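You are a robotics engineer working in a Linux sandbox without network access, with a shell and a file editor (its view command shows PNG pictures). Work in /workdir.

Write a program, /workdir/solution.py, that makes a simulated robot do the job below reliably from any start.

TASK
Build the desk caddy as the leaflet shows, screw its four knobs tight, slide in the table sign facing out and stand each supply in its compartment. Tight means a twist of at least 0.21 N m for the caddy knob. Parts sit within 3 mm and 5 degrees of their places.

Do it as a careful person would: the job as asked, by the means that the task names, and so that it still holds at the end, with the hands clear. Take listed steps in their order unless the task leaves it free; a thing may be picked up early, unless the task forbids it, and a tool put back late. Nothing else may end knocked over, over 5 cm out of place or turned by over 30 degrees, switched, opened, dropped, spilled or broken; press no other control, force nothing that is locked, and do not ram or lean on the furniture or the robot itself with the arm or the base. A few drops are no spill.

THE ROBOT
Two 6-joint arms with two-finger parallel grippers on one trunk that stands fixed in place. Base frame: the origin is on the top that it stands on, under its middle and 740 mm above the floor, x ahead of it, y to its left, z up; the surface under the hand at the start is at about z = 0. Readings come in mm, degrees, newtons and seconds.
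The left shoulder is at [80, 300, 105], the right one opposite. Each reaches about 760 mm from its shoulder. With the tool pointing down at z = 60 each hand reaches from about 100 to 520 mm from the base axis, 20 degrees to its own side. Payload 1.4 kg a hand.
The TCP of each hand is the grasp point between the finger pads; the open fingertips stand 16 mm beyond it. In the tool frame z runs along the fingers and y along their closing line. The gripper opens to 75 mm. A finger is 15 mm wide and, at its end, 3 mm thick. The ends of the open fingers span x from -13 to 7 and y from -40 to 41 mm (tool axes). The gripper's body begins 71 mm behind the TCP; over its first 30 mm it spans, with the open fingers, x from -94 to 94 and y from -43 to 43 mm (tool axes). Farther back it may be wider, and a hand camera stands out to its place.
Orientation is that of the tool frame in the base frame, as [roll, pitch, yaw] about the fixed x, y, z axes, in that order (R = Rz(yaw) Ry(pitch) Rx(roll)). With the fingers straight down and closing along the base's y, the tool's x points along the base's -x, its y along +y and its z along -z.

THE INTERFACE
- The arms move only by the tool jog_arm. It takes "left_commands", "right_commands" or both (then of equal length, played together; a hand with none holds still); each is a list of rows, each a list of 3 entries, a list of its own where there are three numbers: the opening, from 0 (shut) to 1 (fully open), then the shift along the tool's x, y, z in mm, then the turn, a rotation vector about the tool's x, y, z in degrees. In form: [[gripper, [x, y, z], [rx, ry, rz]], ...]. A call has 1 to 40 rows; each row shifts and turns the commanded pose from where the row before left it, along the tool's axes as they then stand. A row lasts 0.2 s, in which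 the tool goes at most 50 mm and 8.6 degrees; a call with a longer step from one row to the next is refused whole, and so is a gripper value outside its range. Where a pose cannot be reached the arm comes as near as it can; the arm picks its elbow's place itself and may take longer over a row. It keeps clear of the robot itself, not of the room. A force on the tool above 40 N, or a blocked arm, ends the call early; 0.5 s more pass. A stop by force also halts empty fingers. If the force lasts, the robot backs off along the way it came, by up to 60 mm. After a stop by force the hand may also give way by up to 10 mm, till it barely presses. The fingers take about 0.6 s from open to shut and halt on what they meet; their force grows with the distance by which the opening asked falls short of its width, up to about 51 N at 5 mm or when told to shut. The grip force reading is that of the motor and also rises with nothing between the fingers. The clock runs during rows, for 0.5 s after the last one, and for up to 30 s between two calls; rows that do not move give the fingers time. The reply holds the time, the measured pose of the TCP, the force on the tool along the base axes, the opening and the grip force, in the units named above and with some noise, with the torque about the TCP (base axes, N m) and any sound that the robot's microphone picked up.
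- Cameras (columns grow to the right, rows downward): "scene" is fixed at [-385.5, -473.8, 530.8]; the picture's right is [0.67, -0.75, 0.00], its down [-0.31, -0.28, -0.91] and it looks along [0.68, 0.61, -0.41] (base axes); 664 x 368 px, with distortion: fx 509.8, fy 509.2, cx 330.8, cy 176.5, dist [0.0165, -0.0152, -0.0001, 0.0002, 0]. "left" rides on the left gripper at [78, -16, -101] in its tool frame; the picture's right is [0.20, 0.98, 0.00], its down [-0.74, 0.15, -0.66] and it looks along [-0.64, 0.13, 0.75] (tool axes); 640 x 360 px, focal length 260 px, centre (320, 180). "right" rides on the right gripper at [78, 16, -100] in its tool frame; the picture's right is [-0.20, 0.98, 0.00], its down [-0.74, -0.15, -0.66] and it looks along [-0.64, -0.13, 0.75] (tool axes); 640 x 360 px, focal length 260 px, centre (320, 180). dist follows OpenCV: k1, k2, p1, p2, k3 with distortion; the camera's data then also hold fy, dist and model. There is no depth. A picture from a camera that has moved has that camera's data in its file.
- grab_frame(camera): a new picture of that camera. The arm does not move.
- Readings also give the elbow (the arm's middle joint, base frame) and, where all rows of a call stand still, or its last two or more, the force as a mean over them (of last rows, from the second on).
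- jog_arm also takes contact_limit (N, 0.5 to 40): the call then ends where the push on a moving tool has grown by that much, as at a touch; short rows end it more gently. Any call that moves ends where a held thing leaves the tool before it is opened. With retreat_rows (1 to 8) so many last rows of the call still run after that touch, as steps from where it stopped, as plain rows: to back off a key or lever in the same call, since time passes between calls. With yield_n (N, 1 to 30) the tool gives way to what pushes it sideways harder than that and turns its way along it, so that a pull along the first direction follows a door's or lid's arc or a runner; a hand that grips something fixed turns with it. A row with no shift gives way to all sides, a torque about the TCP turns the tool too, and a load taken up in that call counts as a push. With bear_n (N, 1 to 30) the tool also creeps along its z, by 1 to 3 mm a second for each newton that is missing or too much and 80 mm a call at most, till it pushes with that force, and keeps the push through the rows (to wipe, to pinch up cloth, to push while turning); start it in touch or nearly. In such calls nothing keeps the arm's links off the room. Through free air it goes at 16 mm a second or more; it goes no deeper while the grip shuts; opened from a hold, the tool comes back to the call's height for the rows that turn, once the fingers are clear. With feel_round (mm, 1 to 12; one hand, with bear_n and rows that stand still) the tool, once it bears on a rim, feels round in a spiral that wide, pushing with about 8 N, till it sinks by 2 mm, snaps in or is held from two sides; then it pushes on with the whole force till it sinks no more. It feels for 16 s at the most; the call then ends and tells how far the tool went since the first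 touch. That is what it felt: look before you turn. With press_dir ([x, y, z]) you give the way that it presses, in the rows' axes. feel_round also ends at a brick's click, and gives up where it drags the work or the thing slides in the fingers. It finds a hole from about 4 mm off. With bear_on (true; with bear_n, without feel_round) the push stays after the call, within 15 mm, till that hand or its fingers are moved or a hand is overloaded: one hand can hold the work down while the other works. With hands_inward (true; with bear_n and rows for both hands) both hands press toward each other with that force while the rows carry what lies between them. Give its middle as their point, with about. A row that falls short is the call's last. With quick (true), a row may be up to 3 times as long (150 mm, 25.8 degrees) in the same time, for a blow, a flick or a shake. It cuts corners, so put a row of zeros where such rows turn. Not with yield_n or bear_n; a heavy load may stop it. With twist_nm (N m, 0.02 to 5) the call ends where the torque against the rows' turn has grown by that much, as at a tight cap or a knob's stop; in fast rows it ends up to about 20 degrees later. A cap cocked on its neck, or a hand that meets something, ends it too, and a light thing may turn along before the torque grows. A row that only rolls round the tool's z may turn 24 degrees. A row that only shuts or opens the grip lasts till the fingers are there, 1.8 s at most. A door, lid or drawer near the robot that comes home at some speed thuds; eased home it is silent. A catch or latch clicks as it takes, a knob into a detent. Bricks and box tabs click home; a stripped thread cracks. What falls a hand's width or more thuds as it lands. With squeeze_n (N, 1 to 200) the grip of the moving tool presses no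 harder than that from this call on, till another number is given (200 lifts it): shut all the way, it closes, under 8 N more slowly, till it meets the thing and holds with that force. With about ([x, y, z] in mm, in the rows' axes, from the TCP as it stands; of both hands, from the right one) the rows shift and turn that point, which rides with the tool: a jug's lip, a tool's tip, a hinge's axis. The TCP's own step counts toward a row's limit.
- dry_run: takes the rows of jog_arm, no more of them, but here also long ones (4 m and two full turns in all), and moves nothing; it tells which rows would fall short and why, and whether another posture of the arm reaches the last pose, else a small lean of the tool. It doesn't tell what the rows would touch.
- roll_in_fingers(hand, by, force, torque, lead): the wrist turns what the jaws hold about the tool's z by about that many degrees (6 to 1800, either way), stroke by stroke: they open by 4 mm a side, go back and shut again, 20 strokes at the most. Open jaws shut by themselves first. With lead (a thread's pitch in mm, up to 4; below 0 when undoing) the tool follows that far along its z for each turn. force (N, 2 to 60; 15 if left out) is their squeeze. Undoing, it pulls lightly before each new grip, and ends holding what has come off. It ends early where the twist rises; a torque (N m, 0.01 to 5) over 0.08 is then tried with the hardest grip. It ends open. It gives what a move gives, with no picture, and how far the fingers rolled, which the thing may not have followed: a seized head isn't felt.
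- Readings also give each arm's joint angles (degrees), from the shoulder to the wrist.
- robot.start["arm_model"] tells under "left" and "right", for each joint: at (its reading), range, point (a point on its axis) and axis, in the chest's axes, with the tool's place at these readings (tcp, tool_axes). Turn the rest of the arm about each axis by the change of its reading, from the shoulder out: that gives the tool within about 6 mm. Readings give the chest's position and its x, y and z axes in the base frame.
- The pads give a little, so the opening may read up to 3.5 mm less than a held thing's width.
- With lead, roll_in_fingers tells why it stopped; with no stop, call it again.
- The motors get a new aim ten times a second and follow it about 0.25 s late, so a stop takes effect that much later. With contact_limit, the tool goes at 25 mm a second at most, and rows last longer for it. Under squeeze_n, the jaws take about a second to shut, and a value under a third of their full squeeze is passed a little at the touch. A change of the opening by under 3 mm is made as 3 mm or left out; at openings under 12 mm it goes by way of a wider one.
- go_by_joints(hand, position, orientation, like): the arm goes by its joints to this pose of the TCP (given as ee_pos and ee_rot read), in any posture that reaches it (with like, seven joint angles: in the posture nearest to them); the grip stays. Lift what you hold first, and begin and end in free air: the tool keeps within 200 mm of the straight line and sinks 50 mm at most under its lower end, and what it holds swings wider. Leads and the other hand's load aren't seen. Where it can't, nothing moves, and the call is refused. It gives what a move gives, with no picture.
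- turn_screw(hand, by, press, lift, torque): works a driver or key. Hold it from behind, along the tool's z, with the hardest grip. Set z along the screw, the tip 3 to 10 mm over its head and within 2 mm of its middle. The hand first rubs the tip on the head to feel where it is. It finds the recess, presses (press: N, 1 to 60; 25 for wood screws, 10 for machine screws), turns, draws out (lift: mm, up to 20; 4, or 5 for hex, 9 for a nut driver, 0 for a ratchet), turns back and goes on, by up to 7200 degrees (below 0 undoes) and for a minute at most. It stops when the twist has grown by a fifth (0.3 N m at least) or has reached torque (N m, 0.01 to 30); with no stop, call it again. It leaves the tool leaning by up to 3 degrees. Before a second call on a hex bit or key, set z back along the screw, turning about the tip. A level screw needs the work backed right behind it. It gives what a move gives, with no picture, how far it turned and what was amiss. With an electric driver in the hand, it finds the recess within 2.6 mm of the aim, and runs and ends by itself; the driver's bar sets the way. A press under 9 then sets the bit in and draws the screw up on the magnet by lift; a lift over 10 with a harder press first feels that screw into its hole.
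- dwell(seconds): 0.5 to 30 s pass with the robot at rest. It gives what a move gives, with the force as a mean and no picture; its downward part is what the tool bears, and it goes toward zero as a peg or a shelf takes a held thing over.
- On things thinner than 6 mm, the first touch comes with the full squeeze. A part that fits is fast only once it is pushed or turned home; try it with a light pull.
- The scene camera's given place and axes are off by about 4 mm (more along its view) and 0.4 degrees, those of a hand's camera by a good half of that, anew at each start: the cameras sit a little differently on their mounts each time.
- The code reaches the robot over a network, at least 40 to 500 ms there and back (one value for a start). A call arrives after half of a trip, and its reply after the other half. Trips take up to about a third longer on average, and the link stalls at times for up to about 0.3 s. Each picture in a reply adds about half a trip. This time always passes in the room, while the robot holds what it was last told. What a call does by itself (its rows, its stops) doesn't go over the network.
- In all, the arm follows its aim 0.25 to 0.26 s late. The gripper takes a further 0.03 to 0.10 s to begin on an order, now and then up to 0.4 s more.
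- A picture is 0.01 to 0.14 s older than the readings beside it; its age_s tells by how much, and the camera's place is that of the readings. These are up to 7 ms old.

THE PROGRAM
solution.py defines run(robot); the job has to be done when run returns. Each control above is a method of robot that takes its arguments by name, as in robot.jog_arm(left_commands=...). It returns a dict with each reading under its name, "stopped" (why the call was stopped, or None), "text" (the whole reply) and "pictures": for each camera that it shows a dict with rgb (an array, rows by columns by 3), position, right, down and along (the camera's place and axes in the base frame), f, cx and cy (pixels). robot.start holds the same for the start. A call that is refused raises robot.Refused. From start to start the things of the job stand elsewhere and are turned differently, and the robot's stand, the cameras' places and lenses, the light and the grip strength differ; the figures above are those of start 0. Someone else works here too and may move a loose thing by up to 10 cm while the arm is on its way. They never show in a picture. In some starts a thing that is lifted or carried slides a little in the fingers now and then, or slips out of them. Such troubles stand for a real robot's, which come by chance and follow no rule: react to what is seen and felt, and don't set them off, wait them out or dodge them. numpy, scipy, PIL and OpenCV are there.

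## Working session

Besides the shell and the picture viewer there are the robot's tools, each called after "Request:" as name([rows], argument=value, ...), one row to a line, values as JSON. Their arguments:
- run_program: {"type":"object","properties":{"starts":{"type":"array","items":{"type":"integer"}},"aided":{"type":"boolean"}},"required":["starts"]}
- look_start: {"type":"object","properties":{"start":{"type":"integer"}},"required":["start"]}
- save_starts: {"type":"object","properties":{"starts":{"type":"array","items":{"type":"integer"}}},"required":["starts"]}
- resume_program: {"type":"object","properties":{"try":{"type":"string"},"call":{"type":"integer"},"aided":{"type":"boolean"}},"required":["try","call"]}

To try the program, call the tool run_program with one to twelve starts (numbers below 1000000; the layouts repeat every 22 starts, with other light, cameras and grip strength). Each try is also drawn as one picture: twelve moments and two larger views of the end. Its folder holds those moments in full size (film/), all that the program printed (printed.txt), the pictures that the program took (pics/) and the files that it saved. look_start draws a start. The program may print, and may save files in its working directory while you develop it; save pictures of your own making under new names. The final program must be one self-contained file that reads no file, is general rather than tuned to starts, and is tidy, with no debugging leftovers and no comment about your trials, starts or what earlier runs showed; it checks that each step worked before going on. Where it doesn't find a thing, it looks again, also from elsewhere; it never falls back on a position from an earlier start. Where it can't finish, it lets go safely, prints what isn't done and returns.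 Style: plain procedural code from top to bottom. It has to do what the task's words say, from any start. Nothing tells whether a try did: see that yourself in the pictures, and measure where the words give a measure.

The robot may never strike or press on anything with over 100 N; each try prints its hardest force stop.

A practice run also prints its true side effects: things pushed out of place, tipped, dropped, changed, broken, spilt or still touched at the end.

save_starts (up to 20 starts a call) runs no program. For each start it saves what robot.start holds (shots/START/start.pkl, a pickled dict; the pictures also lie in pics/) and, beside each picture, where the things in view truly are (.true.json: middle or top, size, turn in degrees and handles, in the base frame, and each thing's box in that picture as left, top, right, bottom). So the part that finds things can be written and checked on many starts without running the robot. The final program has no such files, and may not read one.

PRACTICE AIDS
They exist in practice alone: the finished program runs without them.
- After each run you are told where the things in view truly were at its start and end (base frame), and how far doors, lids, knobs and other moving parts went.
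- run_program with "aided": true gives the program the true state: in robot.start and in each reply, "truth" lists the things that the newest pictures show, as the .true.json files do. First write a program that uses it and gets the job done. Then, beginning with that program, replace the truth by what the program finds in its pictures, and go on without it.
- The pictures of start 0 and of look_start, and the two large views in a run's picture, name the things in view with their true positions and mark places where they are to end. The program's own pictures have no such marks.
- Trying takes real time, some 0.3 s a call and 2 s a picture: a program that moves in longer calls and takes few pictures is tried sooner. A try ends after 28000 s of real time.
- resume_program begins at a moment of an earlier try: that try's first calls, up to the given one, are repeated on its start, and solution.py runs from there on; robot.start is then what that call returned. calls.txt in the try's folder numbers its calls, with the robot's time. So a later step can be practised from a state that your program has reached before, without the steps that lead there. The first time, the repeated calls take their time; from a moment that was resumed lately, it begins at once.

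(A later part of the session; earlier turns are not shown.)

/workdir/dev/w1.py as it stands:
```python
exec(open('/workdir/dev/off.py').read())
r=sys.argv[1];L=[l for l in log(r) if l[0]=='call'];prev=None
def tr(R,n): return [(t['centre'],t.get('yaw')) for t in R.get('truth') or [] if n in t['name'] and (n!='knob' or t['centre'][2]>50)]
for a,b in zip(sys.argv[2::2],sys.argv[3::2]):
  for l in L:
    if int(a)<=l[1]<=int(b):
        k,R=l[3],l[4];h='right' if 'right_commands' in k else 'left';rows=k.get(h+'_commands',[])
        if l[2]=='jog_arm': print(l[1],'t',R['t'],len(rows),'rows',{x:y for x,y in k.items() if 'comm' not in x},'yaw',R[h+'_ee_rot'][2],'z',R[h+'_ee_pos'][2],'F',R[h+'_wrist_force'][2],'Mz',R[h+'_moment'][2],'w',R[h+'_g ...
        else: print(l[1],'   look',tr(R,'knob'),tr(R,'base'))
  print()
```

View /workdir/v/v2.png

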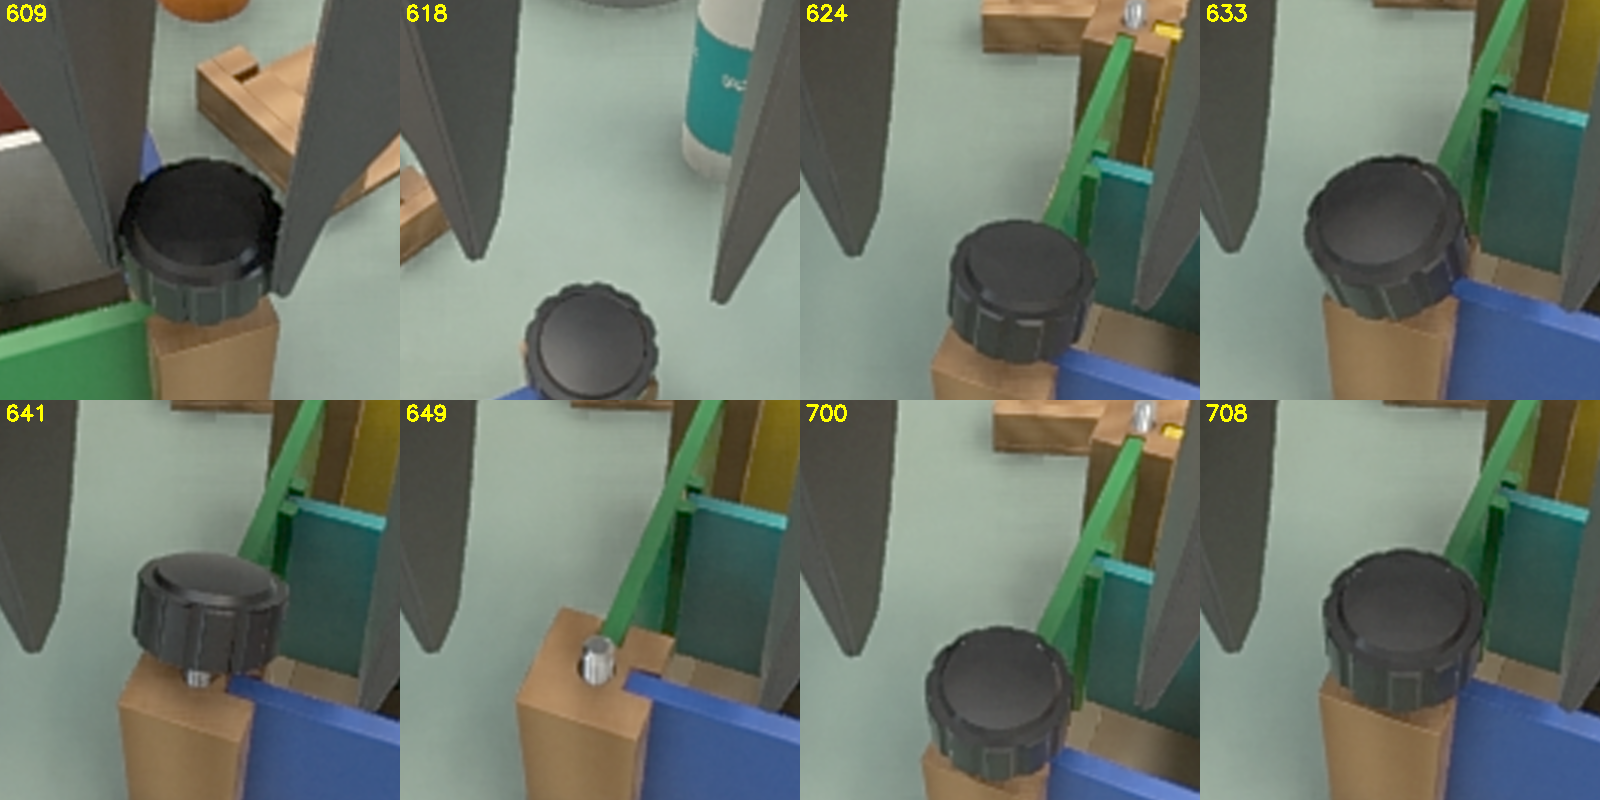

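```bash
cd /workdir && ls runs; for r in 029 026 025; do echo == $r; grep -h "lower \|jiggle\|turn \|seated knob\|PULLED\|in hand knob\|line up miss\|stroke" runs/${r}_*/notes.txt | cut -c1-150 | awk '/seated knob/{print;next} /line up miss/{l=$0;next} /in hand knob/{h=$0;next} /lower 3/{print h;print l} {print}' | head -70; done
```

```text
002_start1
004_start0
005_start0
006_start0
007_start0
008_start1
009_start13
009_start5
009_start6
010_start0
011_start0
012_start0
013_start0
014_start0
015_start0
016_start0
017_start0
018_start0
019_start0
020_start0
021_start0
022_start0
023_start0
024_start0
025_start1
025_start17
025_start18
025_start3
025_start8
025_start9
026_start0
027_start0
027_start1
027_start13
028_start0
028_start1
028_start10
028_start13
028_start15
028_start3
029_start0
030_start0
== 029
[607 1052s] in hand knob 0.72 0.7 [-0.26 -0.15 -0.24 -0.05  0.57 -0.  ] [-1.3  -1.68  0.85  0.62  0.23  0.  ]
[607 1052s] line up miss [-0.38 -0.18  0.63 -0.17  0.11  0.26]
[608 1054s] lower 3.0 [-0.43  0.08  5.2  -0.03  0.11  0.26] [-1.7, -2.5, 3.3]
[609 1056s] jiggle [-0.29  0.23  4.98  0.1   0.4   0.46]
[616 1068s] seated knob 0.91 0.86 [-0.83 -0.45  0.1  -0.81 -0.88  0.  ]
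[768 1429s] in hand knob 0.76 0.7 [ 0.01 -0.03 -0.09  0.56  0.05 -0.  ] [ 0.17 -0.16 -0.13  1.35 -0.19  0.  ]
[768 1429s] line up miss [-0.3  -0.27 -1.24  0.69 -0.01  0.6 ]
[769 1431s] lower 3.0 [-0.52 -0.66  6.16  0.69 -0.01  0.6 ] [3.9, -2.4, 8.4]
[770 1433s] jiggle [-0.58 -0.73  6.12  0.24  0.3   0.59]
[777 1444s] seated knob 0.77 0.93 [-0.23 -0.11  1.13 -0.21 -0.63 -0.  ]
[905 1748s] in hand knob 0.71 0.62 [ 0.08 -0.72 -0.14 -1.81 -0.5  -0.  ] [ 0.35 -0.81 -0.18 -1.54 -0.38  0.  ]
[905 1748s] line up miss [ 0.83  0.66  1.12 -0.67  0.03  0.19]
[906 1750s] lower 3.0 [-0.45  0.12  6.34 -0.69  0.12  0.29] [3.3, -1.8, 5.5]
[907 1753s] jiggle [-0.66  0.6   6.13 -0.56  0.68 -0.09]
[914 1765s] seated knob 0.9 0.86 [ 0.29 -0.36  0.05  0.72 -1.22 -0.  ]
[1023 2055s] in hand knob 0.83 0.72 [-0.09 -0.   -0.1   0.05 -0.13  0.  ] [ 0.01 -0.2  -0.48  0.66 -0.94 -0.  ]
[1023 2055s] line up miss [ 0.59  0.48 -1.01 -0.24 -0.08 -0.07]
[1024 2056s] lower 3.0 [-0.6   0.87  6.61  0.04  0.01 -0.16] [1.8, -1.3, 5.2]
[1025 2059s] jiggle [ 0.    0.92  6.45  0.64 -0.31 -0.47]
[1032 2070s] seated knob 0.99 0.83 [ 0.42 -0.66  1.08 -0.98 -0.12 -0.  ]
[1158 2378s] lower 46.3 [-2.2   1.44 42.24  0.09 10.53  0.06] [-3.8, 1.5, -2.1]
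[1169 2400s] lower 46.3 [ 0.86  2.46 40.64  0.48  0.2  -0.49] [-2.3, 0.6, -2.2]
[1176 2414s] lower 46.3 [-1.1   1.72 42.45 -0.08 10.25  0.04] [-4.2, 0.4, -2.5]
[1185 2432s] lower 46.3 [ 0.04  1.74 42.25 -0.    0.35 -0.66] [-3.9, 0.5, -2.9]
[1197 2450s] lower 18.2 [-1.07  0.75 14.38  0.63  1.17 -0.45] [2.0, 0.4, 1.2]
[1198 2452s] lower 11.1 [-1.37  0.47  7.59  0.52  1.07 -0.34] [3.3, 0.7, 0.8]
[1199 2453s] lower 1.0 [-1.24  0.17  1.01  0.22  1.06 -0.33] [4.5, -0.3, 3.6]
[1223 2491s] lower 55 [-0.19  0.24 54.7   0.26 -0.19 -0.09] [3.3, -2.3, 1.4]
[1224 2492s] lower 44.17 [-0.13  0.53 43.9   0.26 -0.18  0.01] [2.0, -2.9, 2.5]
[1023 2055s] in hand knob 0.83 0.72 [-0.09 -0.   -0.1   0.05 -0.13  0.  ] [ 0.01 -0.2  -0.48  0.66 -0.94 -0.  ]
[1222 2489s] line up miss [-0.48  0.43 -0.01  0.26 -0.19 -0.09]
[1225 2494s] lower 35.33 [-0.29  0.45 34.4   0.26 -0.19 -0.09] [1.9, -1.6, 1.7]
[1226 2495s] lower 26.5 [ 0.4  -0.04 26.62  0.18 -0.24 -0.09] [2.0, -1.8, 1.8]
[1227 2496s] lower 17.67 [ 0.3   0.82 17.32  0.17 -0.24  0.01] [2.1, -1.8, 0.6]
[1228 2498s] lower 8.83 [ 0.56  0.3   8.74  0.09 -0.29 -0.09] [2.1, -0.7, 1.3]
[1229 2499s] lower -3.0 [ 1.34 -0.66  0.6  -0.16 -0.45 -0.09] [2.3, -0.5, 3.8]
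[1251 2528s] lower 55 [ 0.49  1.46 54.1  -0.01  0.78 -0.02] [2.6, -3.0, 0.6]
[1252 2530s] lower 44.17 [ 0.65  1.35 44.11 -0.04  0.68 -0.02] [3.1, -1.5, 2.6]
[1023 2055s] in hand knob 0.83 0.72 [-0.09 -0.   -0.1   0.05 -0.13  0.  ] [ 0.01 -0.2  -0.48  0.66 -0.94 -0.  ]
[1250 2526s] line up miss [ 0.69 -0.55 -1.   -0.16  0.6   0.06]
[1253 2531s] lower 35.33 [ 0.98  0.78 34.31 -0.03  0.68 -0.12] [1.7, -1.5, 0.7]
[1254 2533s] lower 26.5 [-0.14  1.88 24.97  0.01  0.88 -0.11] [3.0, -1.6, 1.1]
[1255 2534s] lower 17.67 [ 0.5   1.67 16.39 -0.01  0.78 -0.12] [3.2, -1.4, 0.5]
[1256 2536s] lower 8.83 [ 0.89  1.95  9.21 -0.04  0.68 -0.02] [2.8, -1.5, 1.0]
[1257 2537s] lower -3.0 [ 1.38  1.91 -1.86 -0.17  0.51 -0.05] [2.1, -2.6, 2.9]
[1283 2582s] lower 55 [ 0.91  0.93 55.82 -0.59 -0.34 -0.  ] [3.4, -2.1, 3.4]
[1284 2583s] lower 44.17 [ 1.14  0.31 45.42 -0.58 -0.34 -0.  ] [1.9, -1.8, 1.4]
[1023 2055s] in hand knob 0.83 0.72 [-0.09 -0.   -0.1   0.05 -0.13  0.  ] [ 0.01 -0.2  -0.48  0.66 -0.94 -0.  ]
[1282 2580s] line up miss [ 0.43 -0.06 -0.47 -0.61 -0.42 -0.05]
[1285 2585s] lower 35.33 [ 0.37  0.5  37.55 -0.71 -0.4  -0.05] [1.4, -0.1, 1.4]
[1286 2586s] lower 26.5 [ 0.92  0.58 28.53 -0.68 -0.32 -0.  ] [-0.4, -0.7, -0.7]
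[1287 2588s] lower 17.67 [ 1.01  0.99 19.22 -0.59 -0.34 -0.  ] [3.6, -2.2, 1.8]
[1288 2589s] lower 8.83 [ 0.87 -0.04 11.44 -0.78 -0.29 -0.  ] [1.6, -0.4, 0.8]
[1289 2590s] lower -3.0 [ 0.96  0.23  0.67 -0.9  -0.35  0.05] [1.0, -2.1, 2.2]
== 026
== 025grep: runs/026_*/notes.txt: No such file or directory
grep: runs/025_*/notes.txt: No such file or directory
```

```bash
cd /workdir; cat src/b_models.py
```

```text
# ---------------------------------------------------------------- shapes of the things

TABLE, WOOD, BROWN, RED, YELLOW, GREEN, BLUE, TEAL, WHITE, ORANGE, PURPLE, BLACK, OTHER = range(13)


def make_model(boxes=(), cylinders=(), hulls=(), lines=(), step=2.5):
    """A shape with points along its edges.

    Boxes are (x0, x1, y0, y1, z0, z1, colour), upright cylinders (x, y, radius, z0, z1, colour),
    hulls are corner lists of black convex pieces, and lines are further edges (from, to).
    """
    boxes, cylinders = np.array(boxes, float).reshape(-1, 7), np.array(cylinders, float).reshape(-1, 6)
    low, high = np.minimum(boxes[:, 0:6:2], boxes[:, 1:6:2]), np.maximum(boxes[:, 0:6:2], boxes[:, 1:6:2])
    points, directions, unit = [np.zeros((0, 3))], [np.zeros((0, 3))], np.eye(3)
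    for lo, hi in zip(low, high):
        for i in np.flatnonzero(hi - lo >= 2):
            j, k = (i + 1) % 3, (i + 2) % 3
            around = 0.01 * np.array([a * unit[j] + b * unit[k] for a in (-1, 1) for b in (-1, 1)])
            for u, v in ((lo[j], lo[k]), (lo[j], hi[k]), (hi[j], lo[k]), (hi[j], hi[k])):
                p = spaced(lo[i], hi[i], step)[:, None] * unit[i] + u * unit[j] + v * unit[k]
                near = (p[:, None] + around)[:, :, None]
                filled = ((near > low) & (near < high)).all(3).any(2).sum(1)
                p = p[(filled == 1) | ((filled == 3) & ((hi - lo).min() > 0.5))]
                points.append(p)
                directions.append(np.tile(unit[i], (len(p), 1)))
    for x, y, radius, z0, z1, _ in cylinders:
        rim = spin(Z, spaced(0, 360, min(30, np.degrees(step / radius))))
        for z in (z0, z1) if z1 - z0 > 0.5 else (z1,):
            points.append([x, y, z] + radius * rim[..., X])
            directions.append(rim[..., Y])
    for a, b in np.array(lines, float):
        length = np.linalg.norm(b - a)
        points.append(a + spaced(0, 1, step / length)[:, None] * (b - a))
        directions.append(np.tile((b - a) / length, (len(points[-1]), 1)))
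    points = np.vstack(points)
    return dict(boxes=boxes, low=low, high=high, cylinders=cylinders, step=step,
                hulls=[ConvexHull(corners).equations for corners in hulls],
                colours=np.r_[boxes[:, 6], cylinders[:, 5], [BLACK] * len(hulls)].astype(int),
                points=points, directions=np.vstack(directions), bounds=(points.min(0), points.max(0)))


def spaced(start, end, step):
    count = max(4, int((end - start) / step))
    return start + (np.arange(count) + 0.5) / count * (end - start)


def mirrored(boxes):
    return boxes + [(-b[1], -b[0]) + b[2:] for b in boxes]


def joined(parts):
    """One model from (model, pose) pairs that are turned by quarter turns only."""
    boxes, cylinders = [], []
    for model, T in parts:
        for lo, hi, colour in zip(apply(T, model["low"]), apply(T, model["high"]), model["colours"]):
            boxes.append([*np.c_[lo, hi].ravel().round(3), colour])
        for x, y, radius, z0, z1, colour in model["cylinders"]:
            cylinders.append([*apply(T, np.array([x, y, 0]))[:2], radius, z0 + T[2, 3], z1 + T[2, 3], colour])
    return make_model(boxes, cylinders, step=3.0)


def finger_model(width):
    """Both fingers at this opening and the gripper's body, in the tool frame."""
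    tip, knee, shoulder = (7.06, 2.08, 13.37), (7.96, 6.43, -14.79), (9.02, 21.45, -53.51)
    end, far_knee, far_top = (2.97, 0, 17.01), (-9.22, 0, 10.79), (-44.91, 0, -40.53)
    lower = [tip, knee, end, far_knee, (7.06, 0, 13.4), (7.96, 0, -14.8), (-27, 0, -14.8), (-27, 3, -14.8)]
    upper = [knee, shoulder, far_top, (7.96, 0, -14.8), (-27, 0, -14.8), (14, 0, -68), (14, 26, -66), (-50, 0, -68)]
    hulls, lines = [], []
    for s in (1, -1):
        flip, shift = np.array([1, s, 1]), np.array([0, s * width / 2, 0])
        hulls += [np.array(corners) * flip + shift for corners in (lower, upper)]
        lines += list(np.array([(tip, knee), (knee, shoulder), (far_knee, far_top)]) * flip + shift)
    hulls.append([(x, y, z) for x in (-60, 12) for y in (-36, 36) for z in (-110, -70)])
    return make_model(hulls=hulls, lines=lines)


STUD, FLOOR, POCKET_FLOOR, RIM, STUD_TOP = 54.0, 10.0, 6.6, 72.0, 80.0
CORNERS = [(-STUD, -STUD), (STUD, -STUD), (STUD, STUD), (-STUD, STUD)]
BASE = make_model(
    [(-70, 70, -70, 70, 0, POCKET_FLOOR, WOOD)]
    + [b + (POCKET_FLOOR, FLOOR, WOOD) for b in ((-70, 70, -41.5, 41.5), (-41.5, 41.5, -70, 70), (-70, 70, 66.5, 70),
                                                 (-70, 70, -70, -66.5), (66.5, 70, -70, 70), (-70, -66.5, -70, 70))]
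    + [(-36, 36, -68.2, -58, FLOOR, FLOOR + 0.1, RED), (58, 68.2, -36, 36, FLOOR, FLOOR + 0.1, YELLOW),
       (-36, 36, 58, 68.2, FLOOR, FLOOR + 0.1, GREEN), (-68.2, -58, -36, 36, FLOOR, FLOOR + 0.1, BLUE)],
    [(x, y, radius, z0, z1, OTHER) for x, y in CORNERS for radius, z0, z1 in ((2.7, POCKET_FLOOR, 72), (2.9, 72, 79.6))],
    step=3.0)
POST = make_model([(-12, 6, -12, 6, 0, 66, BROWN), (-12, 12, -12, -3, 0, 66, BROWN), (-12, -3, -12, 12, 0, 66, BROWN),
                   (3, 12, 3, 12, 0, 66, BROWN)], [(0, 0, 3.4, 66, 66.1, OTHER)], step=2.0)
SOLID_POST = make_model([(-12, 12, -12, 12, 0, 66, BROWN)])
WALL = {colour: make_model([(-47.5, 47.5, -2.5, 2.5, 0, 62, colour)] + mirrored([(2.5, 6.3, 2.5, 6.3, 0, 62, colour)]))
        for colour in (YELLOW, GREEN, BLUE)}
WALL[RED] = make_model([(-47.5, 47.5, -2.5, 2.5, 0, 62, RED), (-28.1, 28.1, -8.4, -2.5, 24, 28, RED)] + mirrored(
    [(2.5, 6.3, 2.5, 6.3, 0, 62, RED), (24.5, 28.1, -8.4, -2.5, 28, 62, RED), (20.6, 24.5, -8.4, -6.4, 28, 62, RED)]))
LOWER = make_model([(-51, 51, -2, 2, 0, 30, WHITE)] + mirrored([(2.5, 51, -2, 2, 30, 60, WHITE)]))
UPPER = make_model([(-51, 51, -2, 2, 30, 60, TEAL)] + mirrored([(2.5, 51, -2, 2, 0, 30, TEAL)]))
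SIGN = make_model([(-24, 24, -1.4, 1.5, 0, 50, WOOD), (-23, 23, -1.5, -1.4, 1, 37, WHITE), (-23, 23, -1.5, -1.4, 37, 49, BLACK)], step=2.0)
KNOB = make_model(cylinders=[(0, 0, 13.8, 0, 11, BLACK), (0, 0, 11.5, 11, 14.3, BLACK)], step=2.0)
CRAYONS = make_model(cylinders=[(0, 0, 20.2, 0, 84, ORANGE), (0, 0, 20.5, 84, 102, ORANGE)])
STICK = make_model(cylinders=[(0, 0, 14.6, 0, 12.5, WHITE), (0, 0, 15, 12.5, 110, PURPLE)])
PENCILS = make_model(cylinders=[(0, 0, 17.2, 0, 94, BLACK), (0, 0, 17.5, 94, 112, BLACK)])
BOTTLE = make_model(cylinders=[(0, 0, 19, 0, 15.7, WHITE), (0, 0, 19, 15.7, 67.5, TEAL), (0, 0, 19, 67.5, 90.4, WHITE),
                               (0, 0, 9, 90.4, 100.6, WHITE), (0, 0, 10.5, 100.6, 110.4, TEAL), (0, 0, 3, 110.4, 130, TEAL)])
```

```bash
cd /workdir && python3 dev/w1.py 029_start0 608 660 769 800 906 935 1024 1055 | cut -c1-150 | grep -v look | awk '{print}' | head -150; grep -n "def start_thread" -A16 runs/029_start0/solution.py
```

```text
608 t 1053.6 4 rows {} yaw 134.3 z 100.5 F 3.3 Mz -0.03 w 26.8 
609 t 1056.1 9 rows {} yaw 134.5 z 100.3 F 5.0 Mz 0.02 w 26.8 
610 t 1057.8 5 rows {} yaw 134.5 z 99.0 F 24.7 Mz -0.01 w 26.8 
611 t 1061.9 15 rows {'twist_nm': 0.1} yaw 37.0 z 93.7 F 21.8 Mz 0.11 w 26.8 
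612 t 1063.3 4 rows {} yaw 36.8 z 96.0 F 0.1 Mz 0.08 w 26.6 
613 t 1064.3 2 rows {} yaw 36.7 z 96.0 F 1.2 Mz 0.05 w 26.6 
614 t 1065.8 3 rows {} yaw 36.7 z 94.6 F 0.1 Mz 0.07 w 39.6 
615 t 1067.5 5 rows {} yaw 36.4 z 136.1 F -1.4 Mz 0.04 w 39.6 
617 t 1075.9 36 rows {} yaw -99.0 z 132.1 F 1.7 Mz -0.04 w 47.6 
619 t 1078.4 7 rows {} yaw -98.2 z 117.1 F 0.6 Mz -0.05 w 47.6 
621 t 1080.9 7 rows {} yaw -98.3 z 115.2 F 1.5 Mz -0.05 w 47.6 
623 t 1082.8 4 rows {} yaw -98.3 z 93.2 F 1.6 Mz -0.03 w 47.6 
624 t 1084.8 6 rows {'squeeze_n': 200} yaw -98.1 z 92.9 F 2.5 Mz -0.08 w 26.4 
625 t 1086.5 5 rows {} yaw -97.9 z 90.1 F 19.4 Mz 0.0 w 26.6 
626 t 1094.3 30 rows {'twist_nm': 0.1} yaw 60.0 z 88.2 F 18.2 Mz 0.13 w 26.4 
627 t 1095.8 4 rows {} yaw 59.7 z 89.2 F 0.7 Mz 0.11 w 26.4 
628 t 1097.0 2 rows {} yaw 58.9 z 89.7 F -1.2 Mz 0.0 w 47.2 
629 t 1103.9 31 rows {} yaw -98.6 z 99.9 F 1.4 Mz -0.07 w 47.2 
631 t 1105.8 4 rows {} yaw -98.2 z 91.1 F 0.8 Mz 0.03 w 47.2 
632 t 1107.8 6 rows {'squeeze_n': 200} yaw -98.2 z 91.1 F 2.2 Mz 0.05 w 26.6 
633 t 1109.5 5 rows {} yaw -98.3 z 88.7 F 20.7 Mz 0.06 w 26.6 
634 t 1116.5 30 rows {'twist_nm': 0.1} yaw 59.4 z 85.5 F 18.7 Mz 0.1 w 26.8 
635 t 1118.0 4 rows {} yaw 59.2 z 87.6 F 0.0 Mz 0.09 w 26.6 
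636 t 1119.3 2 rows {} yaw 59.1 z 87.3 F 1.2 Mz 0.07 w 47.6 
637 t 1126.1 31 rows {} yaw -98.9 z 99.2 F 0.8 Mz -0.05 w 47.6 
639 t 1128.1 4 rows {} yaw -100.4 z 91.7 F 1.1 Mz 0.06 w 47.6 
640 t 1130.1 6 rows {'squeeze_n': 200} yaw -100.7 z 91.6 F 2.3 Mz 0.02 w 26.8 
641 t 1131.8 5 rows {} yaw -100.7 z 89.0 F 21.6 Mz 0.08 w 26.8 
642 t 1139.2 30 rows {'twist_nm': 0.1} yaw 57.5 z 86.2 F 21.8 Mz 0.05 w 27.2 
643 t 1140.7 4 rows {} yaw 56.9 z 87.4 F 0.4 Mz 0.12 w 27.0 
644 t 1142.0 2 rows {} yaw 56.9 z 86.1 F -0.6 Mz 0.05 w 48.0 
645 t 1148.8 31 rows {} yaw -101.2 z 98.2 F 1.3 Mz 0.0 w 48.0 
647 t 1150.8 4 rows {} yaw -101.8 z 91.9 F 1.0 Mz 0.08 w 48.0 
648 t 1152.8 6 rows {'squeeze_n': 200} yaw -101.8 z 91.8 F 2.3 Mz 0.0 w 26.8 
649 t 1154.5 5 rows {} yaw -101.8 z 89.4 F 21.2 Mz 0.08 w 26.8 
650 t 1161.5 30 rows {'twist_nm': 0.1} yaw 56.5 z 86.3 F 19.6 Mz 0.11 w 26.6 
651 t 1163.0 4 rows {} yaw 55.9 z 87.4 F -0.2 Mz 0.05 w 26.4 
652 t 1164.2 2 rows {} yaw 55.9 z 87.2 F -2.9 Mz 0.08 w 47.6 
653 t 1171.1 31 rows {} yaw -102.3 z 99.3 F 1.2 Mz -0.02 w 47.6 
655 t 1173.0 4 rows {} yaw -101.2 z 92.2 F 1.6 Mz 0.06 w 47.6 
656 t 1175.0 6 rows {'squeeze_n': 200} yaw -101.2 z 90.9 F 0.9 Mz 0.04 w 26.4 
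657 t 1176.7 5 rows {} yaw -101.2 z 88.2 F 20.3 Mz 0.02 w 26.4 
658 t 1186.2 30 rows {'twist_nm': 0.1} yaw 56.3 z 85.7 F 20.3 Mz 0.05 w 26.4 
659 t 1187.7 4 rows {} yaw 56.1 z 86.4 F -0.7 Mz 0.05 w 26.4 
660 t 1188.9 2 rows {} yaw 56.0 z 85.7 F -1.6 Mz 0.05 w 47.4 

769 t 1430.7 3 rows {} yaw -171.0 z 98.3 F 8.4 Mz 0.01 w 26.8 
770 t 1433.1 9 rows {} yaw -171.0 z 98.2 F 7.6 Mz 0.01 w 26.8 
771 t 1434.8 5 rows {} yaw -171.1 z 96.3 F 23.8 Mz 0.07 w 26.8 
772 t 1438.8 15 rows {'twist_nm': 0.1} yaw 92.1 z 91.6 F 23.9 Mz 0.06 w 26.6 
773 t 1440.3 4 rows {} yaw 91.7 z 94.3 F 3.5 Mz 0.07 w 26.4 
774 t 1441.3 2 rows {} yaw 91.7 z 94.4 F 2.6 Mz 0.09 w 26.4 
775 t 1442.8 3 rows {} yaw 91.3 z 91.8 F 0.3 Mz 0.03 w 39.6 
776 t 1444.4 5 rows {} yaw 91.2 z 134.1 F -1.8 Mz 0.03 w 39.6 
778 t 1452.1 32 rows {} yaw -67.0 z 127.5 F 2.3 Mz 0.0 w 47.6 
780 t 1454.8 8 rows {} yaw -66.0 z 111.2 F 0.8 Mz 0.08 w 47.6 
782 t 1457.3 8 rows {} yaw -66.3 z 114.4 F 2.3 Mz 0.05 w 47.6 
784 t 1459.1 4 rows {} yaw -66.4 z 92.1 F 2.1 Mz -0.01 w 47.6 
785 t 1461.2 6 rows {'squeeze_n': 200} yaw -66.3 z 92.1 F 2.1 Mz 0.02 w 26.0 
786 t 1462.8 5 rows {} yaw -66.1 z 89.6 F 20.1 Mz 0.09 w 26.2 
787 t 1471.1 30 rows {'twist_nm': 0.1} yaw 91.6 z 87.6 F 21.1 Mz 0.08 w 26.2 
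788 t 1472.6 4 rows {} yaw 91.1 z 88.8 F 0.4 Mz 0.07 w 26.2 
789 t 1473.8 2 rows {} yaw 91.1 z 88.4 F -2.7 Mz 0.11 w 47.2 
790 t 1480.6 31 rows {} yaw -66.5 z 95.0 F 0.4 Mz -0.07 w 47.2 
792 t 1482.4 4 rows {} yaw -66.4 z 93.0 F 2.2 Mz -0.03 w 47.2 
793 t 1484.1 5 rows {} yaw -66.3 z 89.3 F -0.8 Mz -0.02 w 47.2 
794 t 1485.7 5 rows {} yaw -66.1 z 94.3 F -1.6 Mz -0.02 w 47.2 
795 t 1487.8 6 rows {'squeeze_n': 200} yaw -66.0 z 94.3 F 0.8 Mz -0.07 w 26.6 
796 t 1489.4 5 rows {} yaw -65.9 z 92.9 F 19.4 Mz 0.02 w 26.8 
797 t 1497.3 30 rows {'twist_nm': 0.1} yaw 91.6 z 89.5 F 15.5 Mz 0.07 w 26.4 
798 t 1498.7 4 rows {} yaw 91.5 z 91.9 F 0.0 Mz 0.1 w 26.4 
799 t 1500.0 2 rows {} yaw 91.1 z 93.8 F -1.5 Mz -0.02 w 47.2 
800 t 1506.8 31 rows {} yaw -66.4 z 94.9 F 0.6 Mz -0.07 w 47.2 

906 t 1750.1 4 rows {} yaw -101.7 z 99.9 F 5.5 Mz 0.07 w 26.0 
907 t 1752.6 9 rows {} yaw -102.1 z 99.7 F 4.5 Mz -0.04 w 26.0 
908 t 1754.2 5 rows {} yaw -102.0 z 98.7 F 20.1 Mz 0.04 w 26.2 
909 t 1759.1 15 rows {'twist_nm': 0.1} yaw 161.1 z 97.0 F 14.7 Mz 0.06 w 26.2 
910 t 1760.7 4 rows {} yaw 160.9 z 98.0 F 0.1 Mz 0.04 w 26.2 
911 t 1761.7 2 rows {} yaw 160.9 z 98.2 F -0.5 Mz 0.07 w 26.2 
912 t 1763.2 3 rows {} yaw 160.8 z 98.2 F 0.7 Mz 0.05 w 39.2 
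913 t 1764.8 5 rows {} yaw 160.4 z 138.4 F -2.2 Mz 0.04 w 39.2 
915 t 1769.6 18 rows {} yaw -77.4 z 125.5 F 1.2 Mz -0.07 w 47.2 
917 t 1773.0 11 rows {} yaw -76.0 z 111.7 F 1.6 Mz 0.04 w 47.2 
919 t 1774.8 4 rows {} yaw -76.0 z 91.7 F 1.5 Mz 0.01 w 47.2 
920 t 1776.8 6 rows {'squeeze_n': 200} yaw -76.0 z 91.5 F 1.7 Mz -0.01 w 26.2 
921 t 1778.5 5 rows {} yaw -75.8 z 90.3 F 17.7 Mz 0.09 w 26.2 
922 t 1786.5 30 rows {'twist_nm': 0.1} yaw 81.3 z 86.8 F 18.0 Mz 0.12 w 26.4 
923 t 1787.9 4 rows {} yaw 81.1 z 87.4 F -0.1 Mz 0.08 w 26.4 
924 t 1789.2 2 rows {} yaw 81.2 z 86.2 F -1.2 Mz 0.08 w 47.2 
925 t 1796.0 31 rows {} yaw -77.0 z 93.1 F 1.1 Mz -0.03 w 47.2 
927 t 1798.5 6 rows {'squeeze_n': 200} yaw -76.9 z 93.1 F -0.7 Mz -0.02 w 26.4 
928 t 1800.2 5 rows {} yaw -76.6 z 91.9 F 16.0 Mz -0.05 w 26.6 
929 t 1808.4 30 rows {'twist_nm': 0.1} yaw 81.4 z 88.0 F 14.4 Mz 0.05 w 26.4 
930 t 1809.9 4 rows {} yaw 81.3 z 89.3 F -0.3 Mz 0.03 w 26.2 
931 t 1811.2 2 rows {} yaw 81.2 z 90.6 F -3.1 Mz 0.08 w 47.2 
932 t 1818.0 31 rows {} yaw -76.9 z 93.1 F 0.5 Mz -0.07 w 47.2 
934 t 1820.5 6 rows {'squeeze_n': 200} yaw -76.9 z 93.1 F 0.9 Mz -0.09 w 26.6 
935 t 1822.2 5 rows {} yaw -76.6 z 92.2 F 15.5 Mz -0.05 w 26.8 

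1024 t 2056.4 3 rows {} yaw -132.3 z 102.9 F 5.2 Mz 0.08 w 26.8 
1025 t 2058.9 9 rows {} yaw -132.6 z 102.8 F 5.2 Mz -0.1 w 26.8 
1026 t 2060.6 5 rows {} yaw -132.4 z 101.6 F 17.9 Mz -0.03 w 26.8 
1027 t 2064.6 15 rows {'twist_nm': 0.1} yaw 130.6 z 99.4 F 15.7 Mz 0.08 w 26.8 
1028 t 2066.1 4 rows {} yaw 130.6 z 100.5 F 0.5 Mz 0.1 w 26.8 
1029 t 2067.1 2 rows {} yaw 130.6 z 100.6 F -0.6 Mz 0.11 w 26.8 
1030 t 2068.5 3 rows {} yaw 130.4 z 100.3 F -1.5 Mz 0.1 w 39.6 
1031 t 2070.2 5 rows {} yaw 130.2 z 142.4 F -3.0 Mz 0.01 w 39.6 
1033 t 2075.2 19 rows {} yaw -100.5 z 125.1 F 0.3 Mz -0.06 w 47.6 
1035 t 2078.4 10 rows {} yaw -99.7 z 110.9 F 2.5 Mz -0.06 w 47.6 
1037 t 2080.2 4 rows {} yaw -99.7 z 93.8 F 2.2 Mz 0.0 w 47.6 
1038 t 2081.5 3 rows {} yaw -100.1 z 93.3 F 0.4 Mz 0.05 w 47.6 
1039 t 2083.5 6 rows {'squeeze_n': 200} yaw -100.0 z 92.7 F 0.2 Mz 0.07 w 26.8 
1040 t 2085.2 5 rows {} yaw -100.0 z 91.5 F 13.0 Mz 0.01 w 26.8 
1041 t 2092.6 30 rows {'twist_nm': 0.1} yaw 57.4 z 88.0 F 11.0 Mz 0.03 w 26.6 
1042 t 2094.1 4 rows {} yaw 57.0 z 89.1 F 0.5 Mz 0.07 w 26.4 
1043 t 2095.3 2 rows {} yaw 57.0 z 89.1 F -1.4 Mz 0.08 w 47.6 
1044 t 2102.2 31 rows {} yaw -100.5 z 92.9 F 1.1 Mz -0.06 w 47.6 
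1046 t 2104.7 6 rows {'squeeze_n': 200} yaw -100.5 z 92.9 F -0.5 Mz -0.01 w 26.8 
1047 t 2106.3 5 rows {} yaw -100.2 z 91.5 F 13.6 Mz -0.06 w 26.8 
1048 t 2114.2 30 rows {'twist_nm': 0.1} yaw 58.4 z 88.3 F 11.7 Mz 0.11 w 26.8 
1049 t 2115.6 4 rows {} yaw 57.7 z 90.0 F -0.4 Mz 0.09 w 26.8 
1050 t 2116.9 2 rows {} yaw 57.9 z 90.2 F -2.7 Mz 0.04 w 47.8 
1051 t 2123.7 31 rows {} yaw -100.8 z 93.0 F 0.7 Mz -0.08 w 47.8 
1053 t 2126.4 6 rows {'squeeze_n': 200} yaw -100.6 z 93.0 F -0.3 Mz -0.03 w 26.4 
1054 t 2128.1 5 rows {} yaw -100.3 z 91.8 F 13.8 Mz -0.01 w 26.4 
1055 t 2135.5 30 rows {'twist_nm': 0.1} yaw 57.7 z 88.3 F 11.6 Mz 0.1 w 26.4 

1799:def start_thread(job, hand, seat):
1800-    """Sets the knob on its stud and gives it a first turn."""
1801-    knob = job["held"][hand]
1802-    line_up(job, hand, raised(seat, knob["entry"] + 4), [])
1803-    lower_to(job, hand, seat, THREAD - 3)
1804-    jiggle(job, hand, seat, 4)
1805-    twist(job, hand, knob["grip"][:3, 3], -knob["swing"][-1], SNUG)
1806-
1807-
1808-def tighten(job, hand, knob, grasps):
1809-    """Turns a knob through these grasps, stroke by stroke, till it is snug, and then once more till it is tight."""
1810-    caddy, snug = job["caddy"], False
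1811-    if not reach_round(job, hand, caddy, grasps[0], knob):
1812-        return
1813-    for _ in range(2 + 12 * 360 // (7 * len(grasps))):
1814-        if not shut_on(job, hand, knob["thickness"]):
1815-            build_in(job, knob, None, "lost")
```

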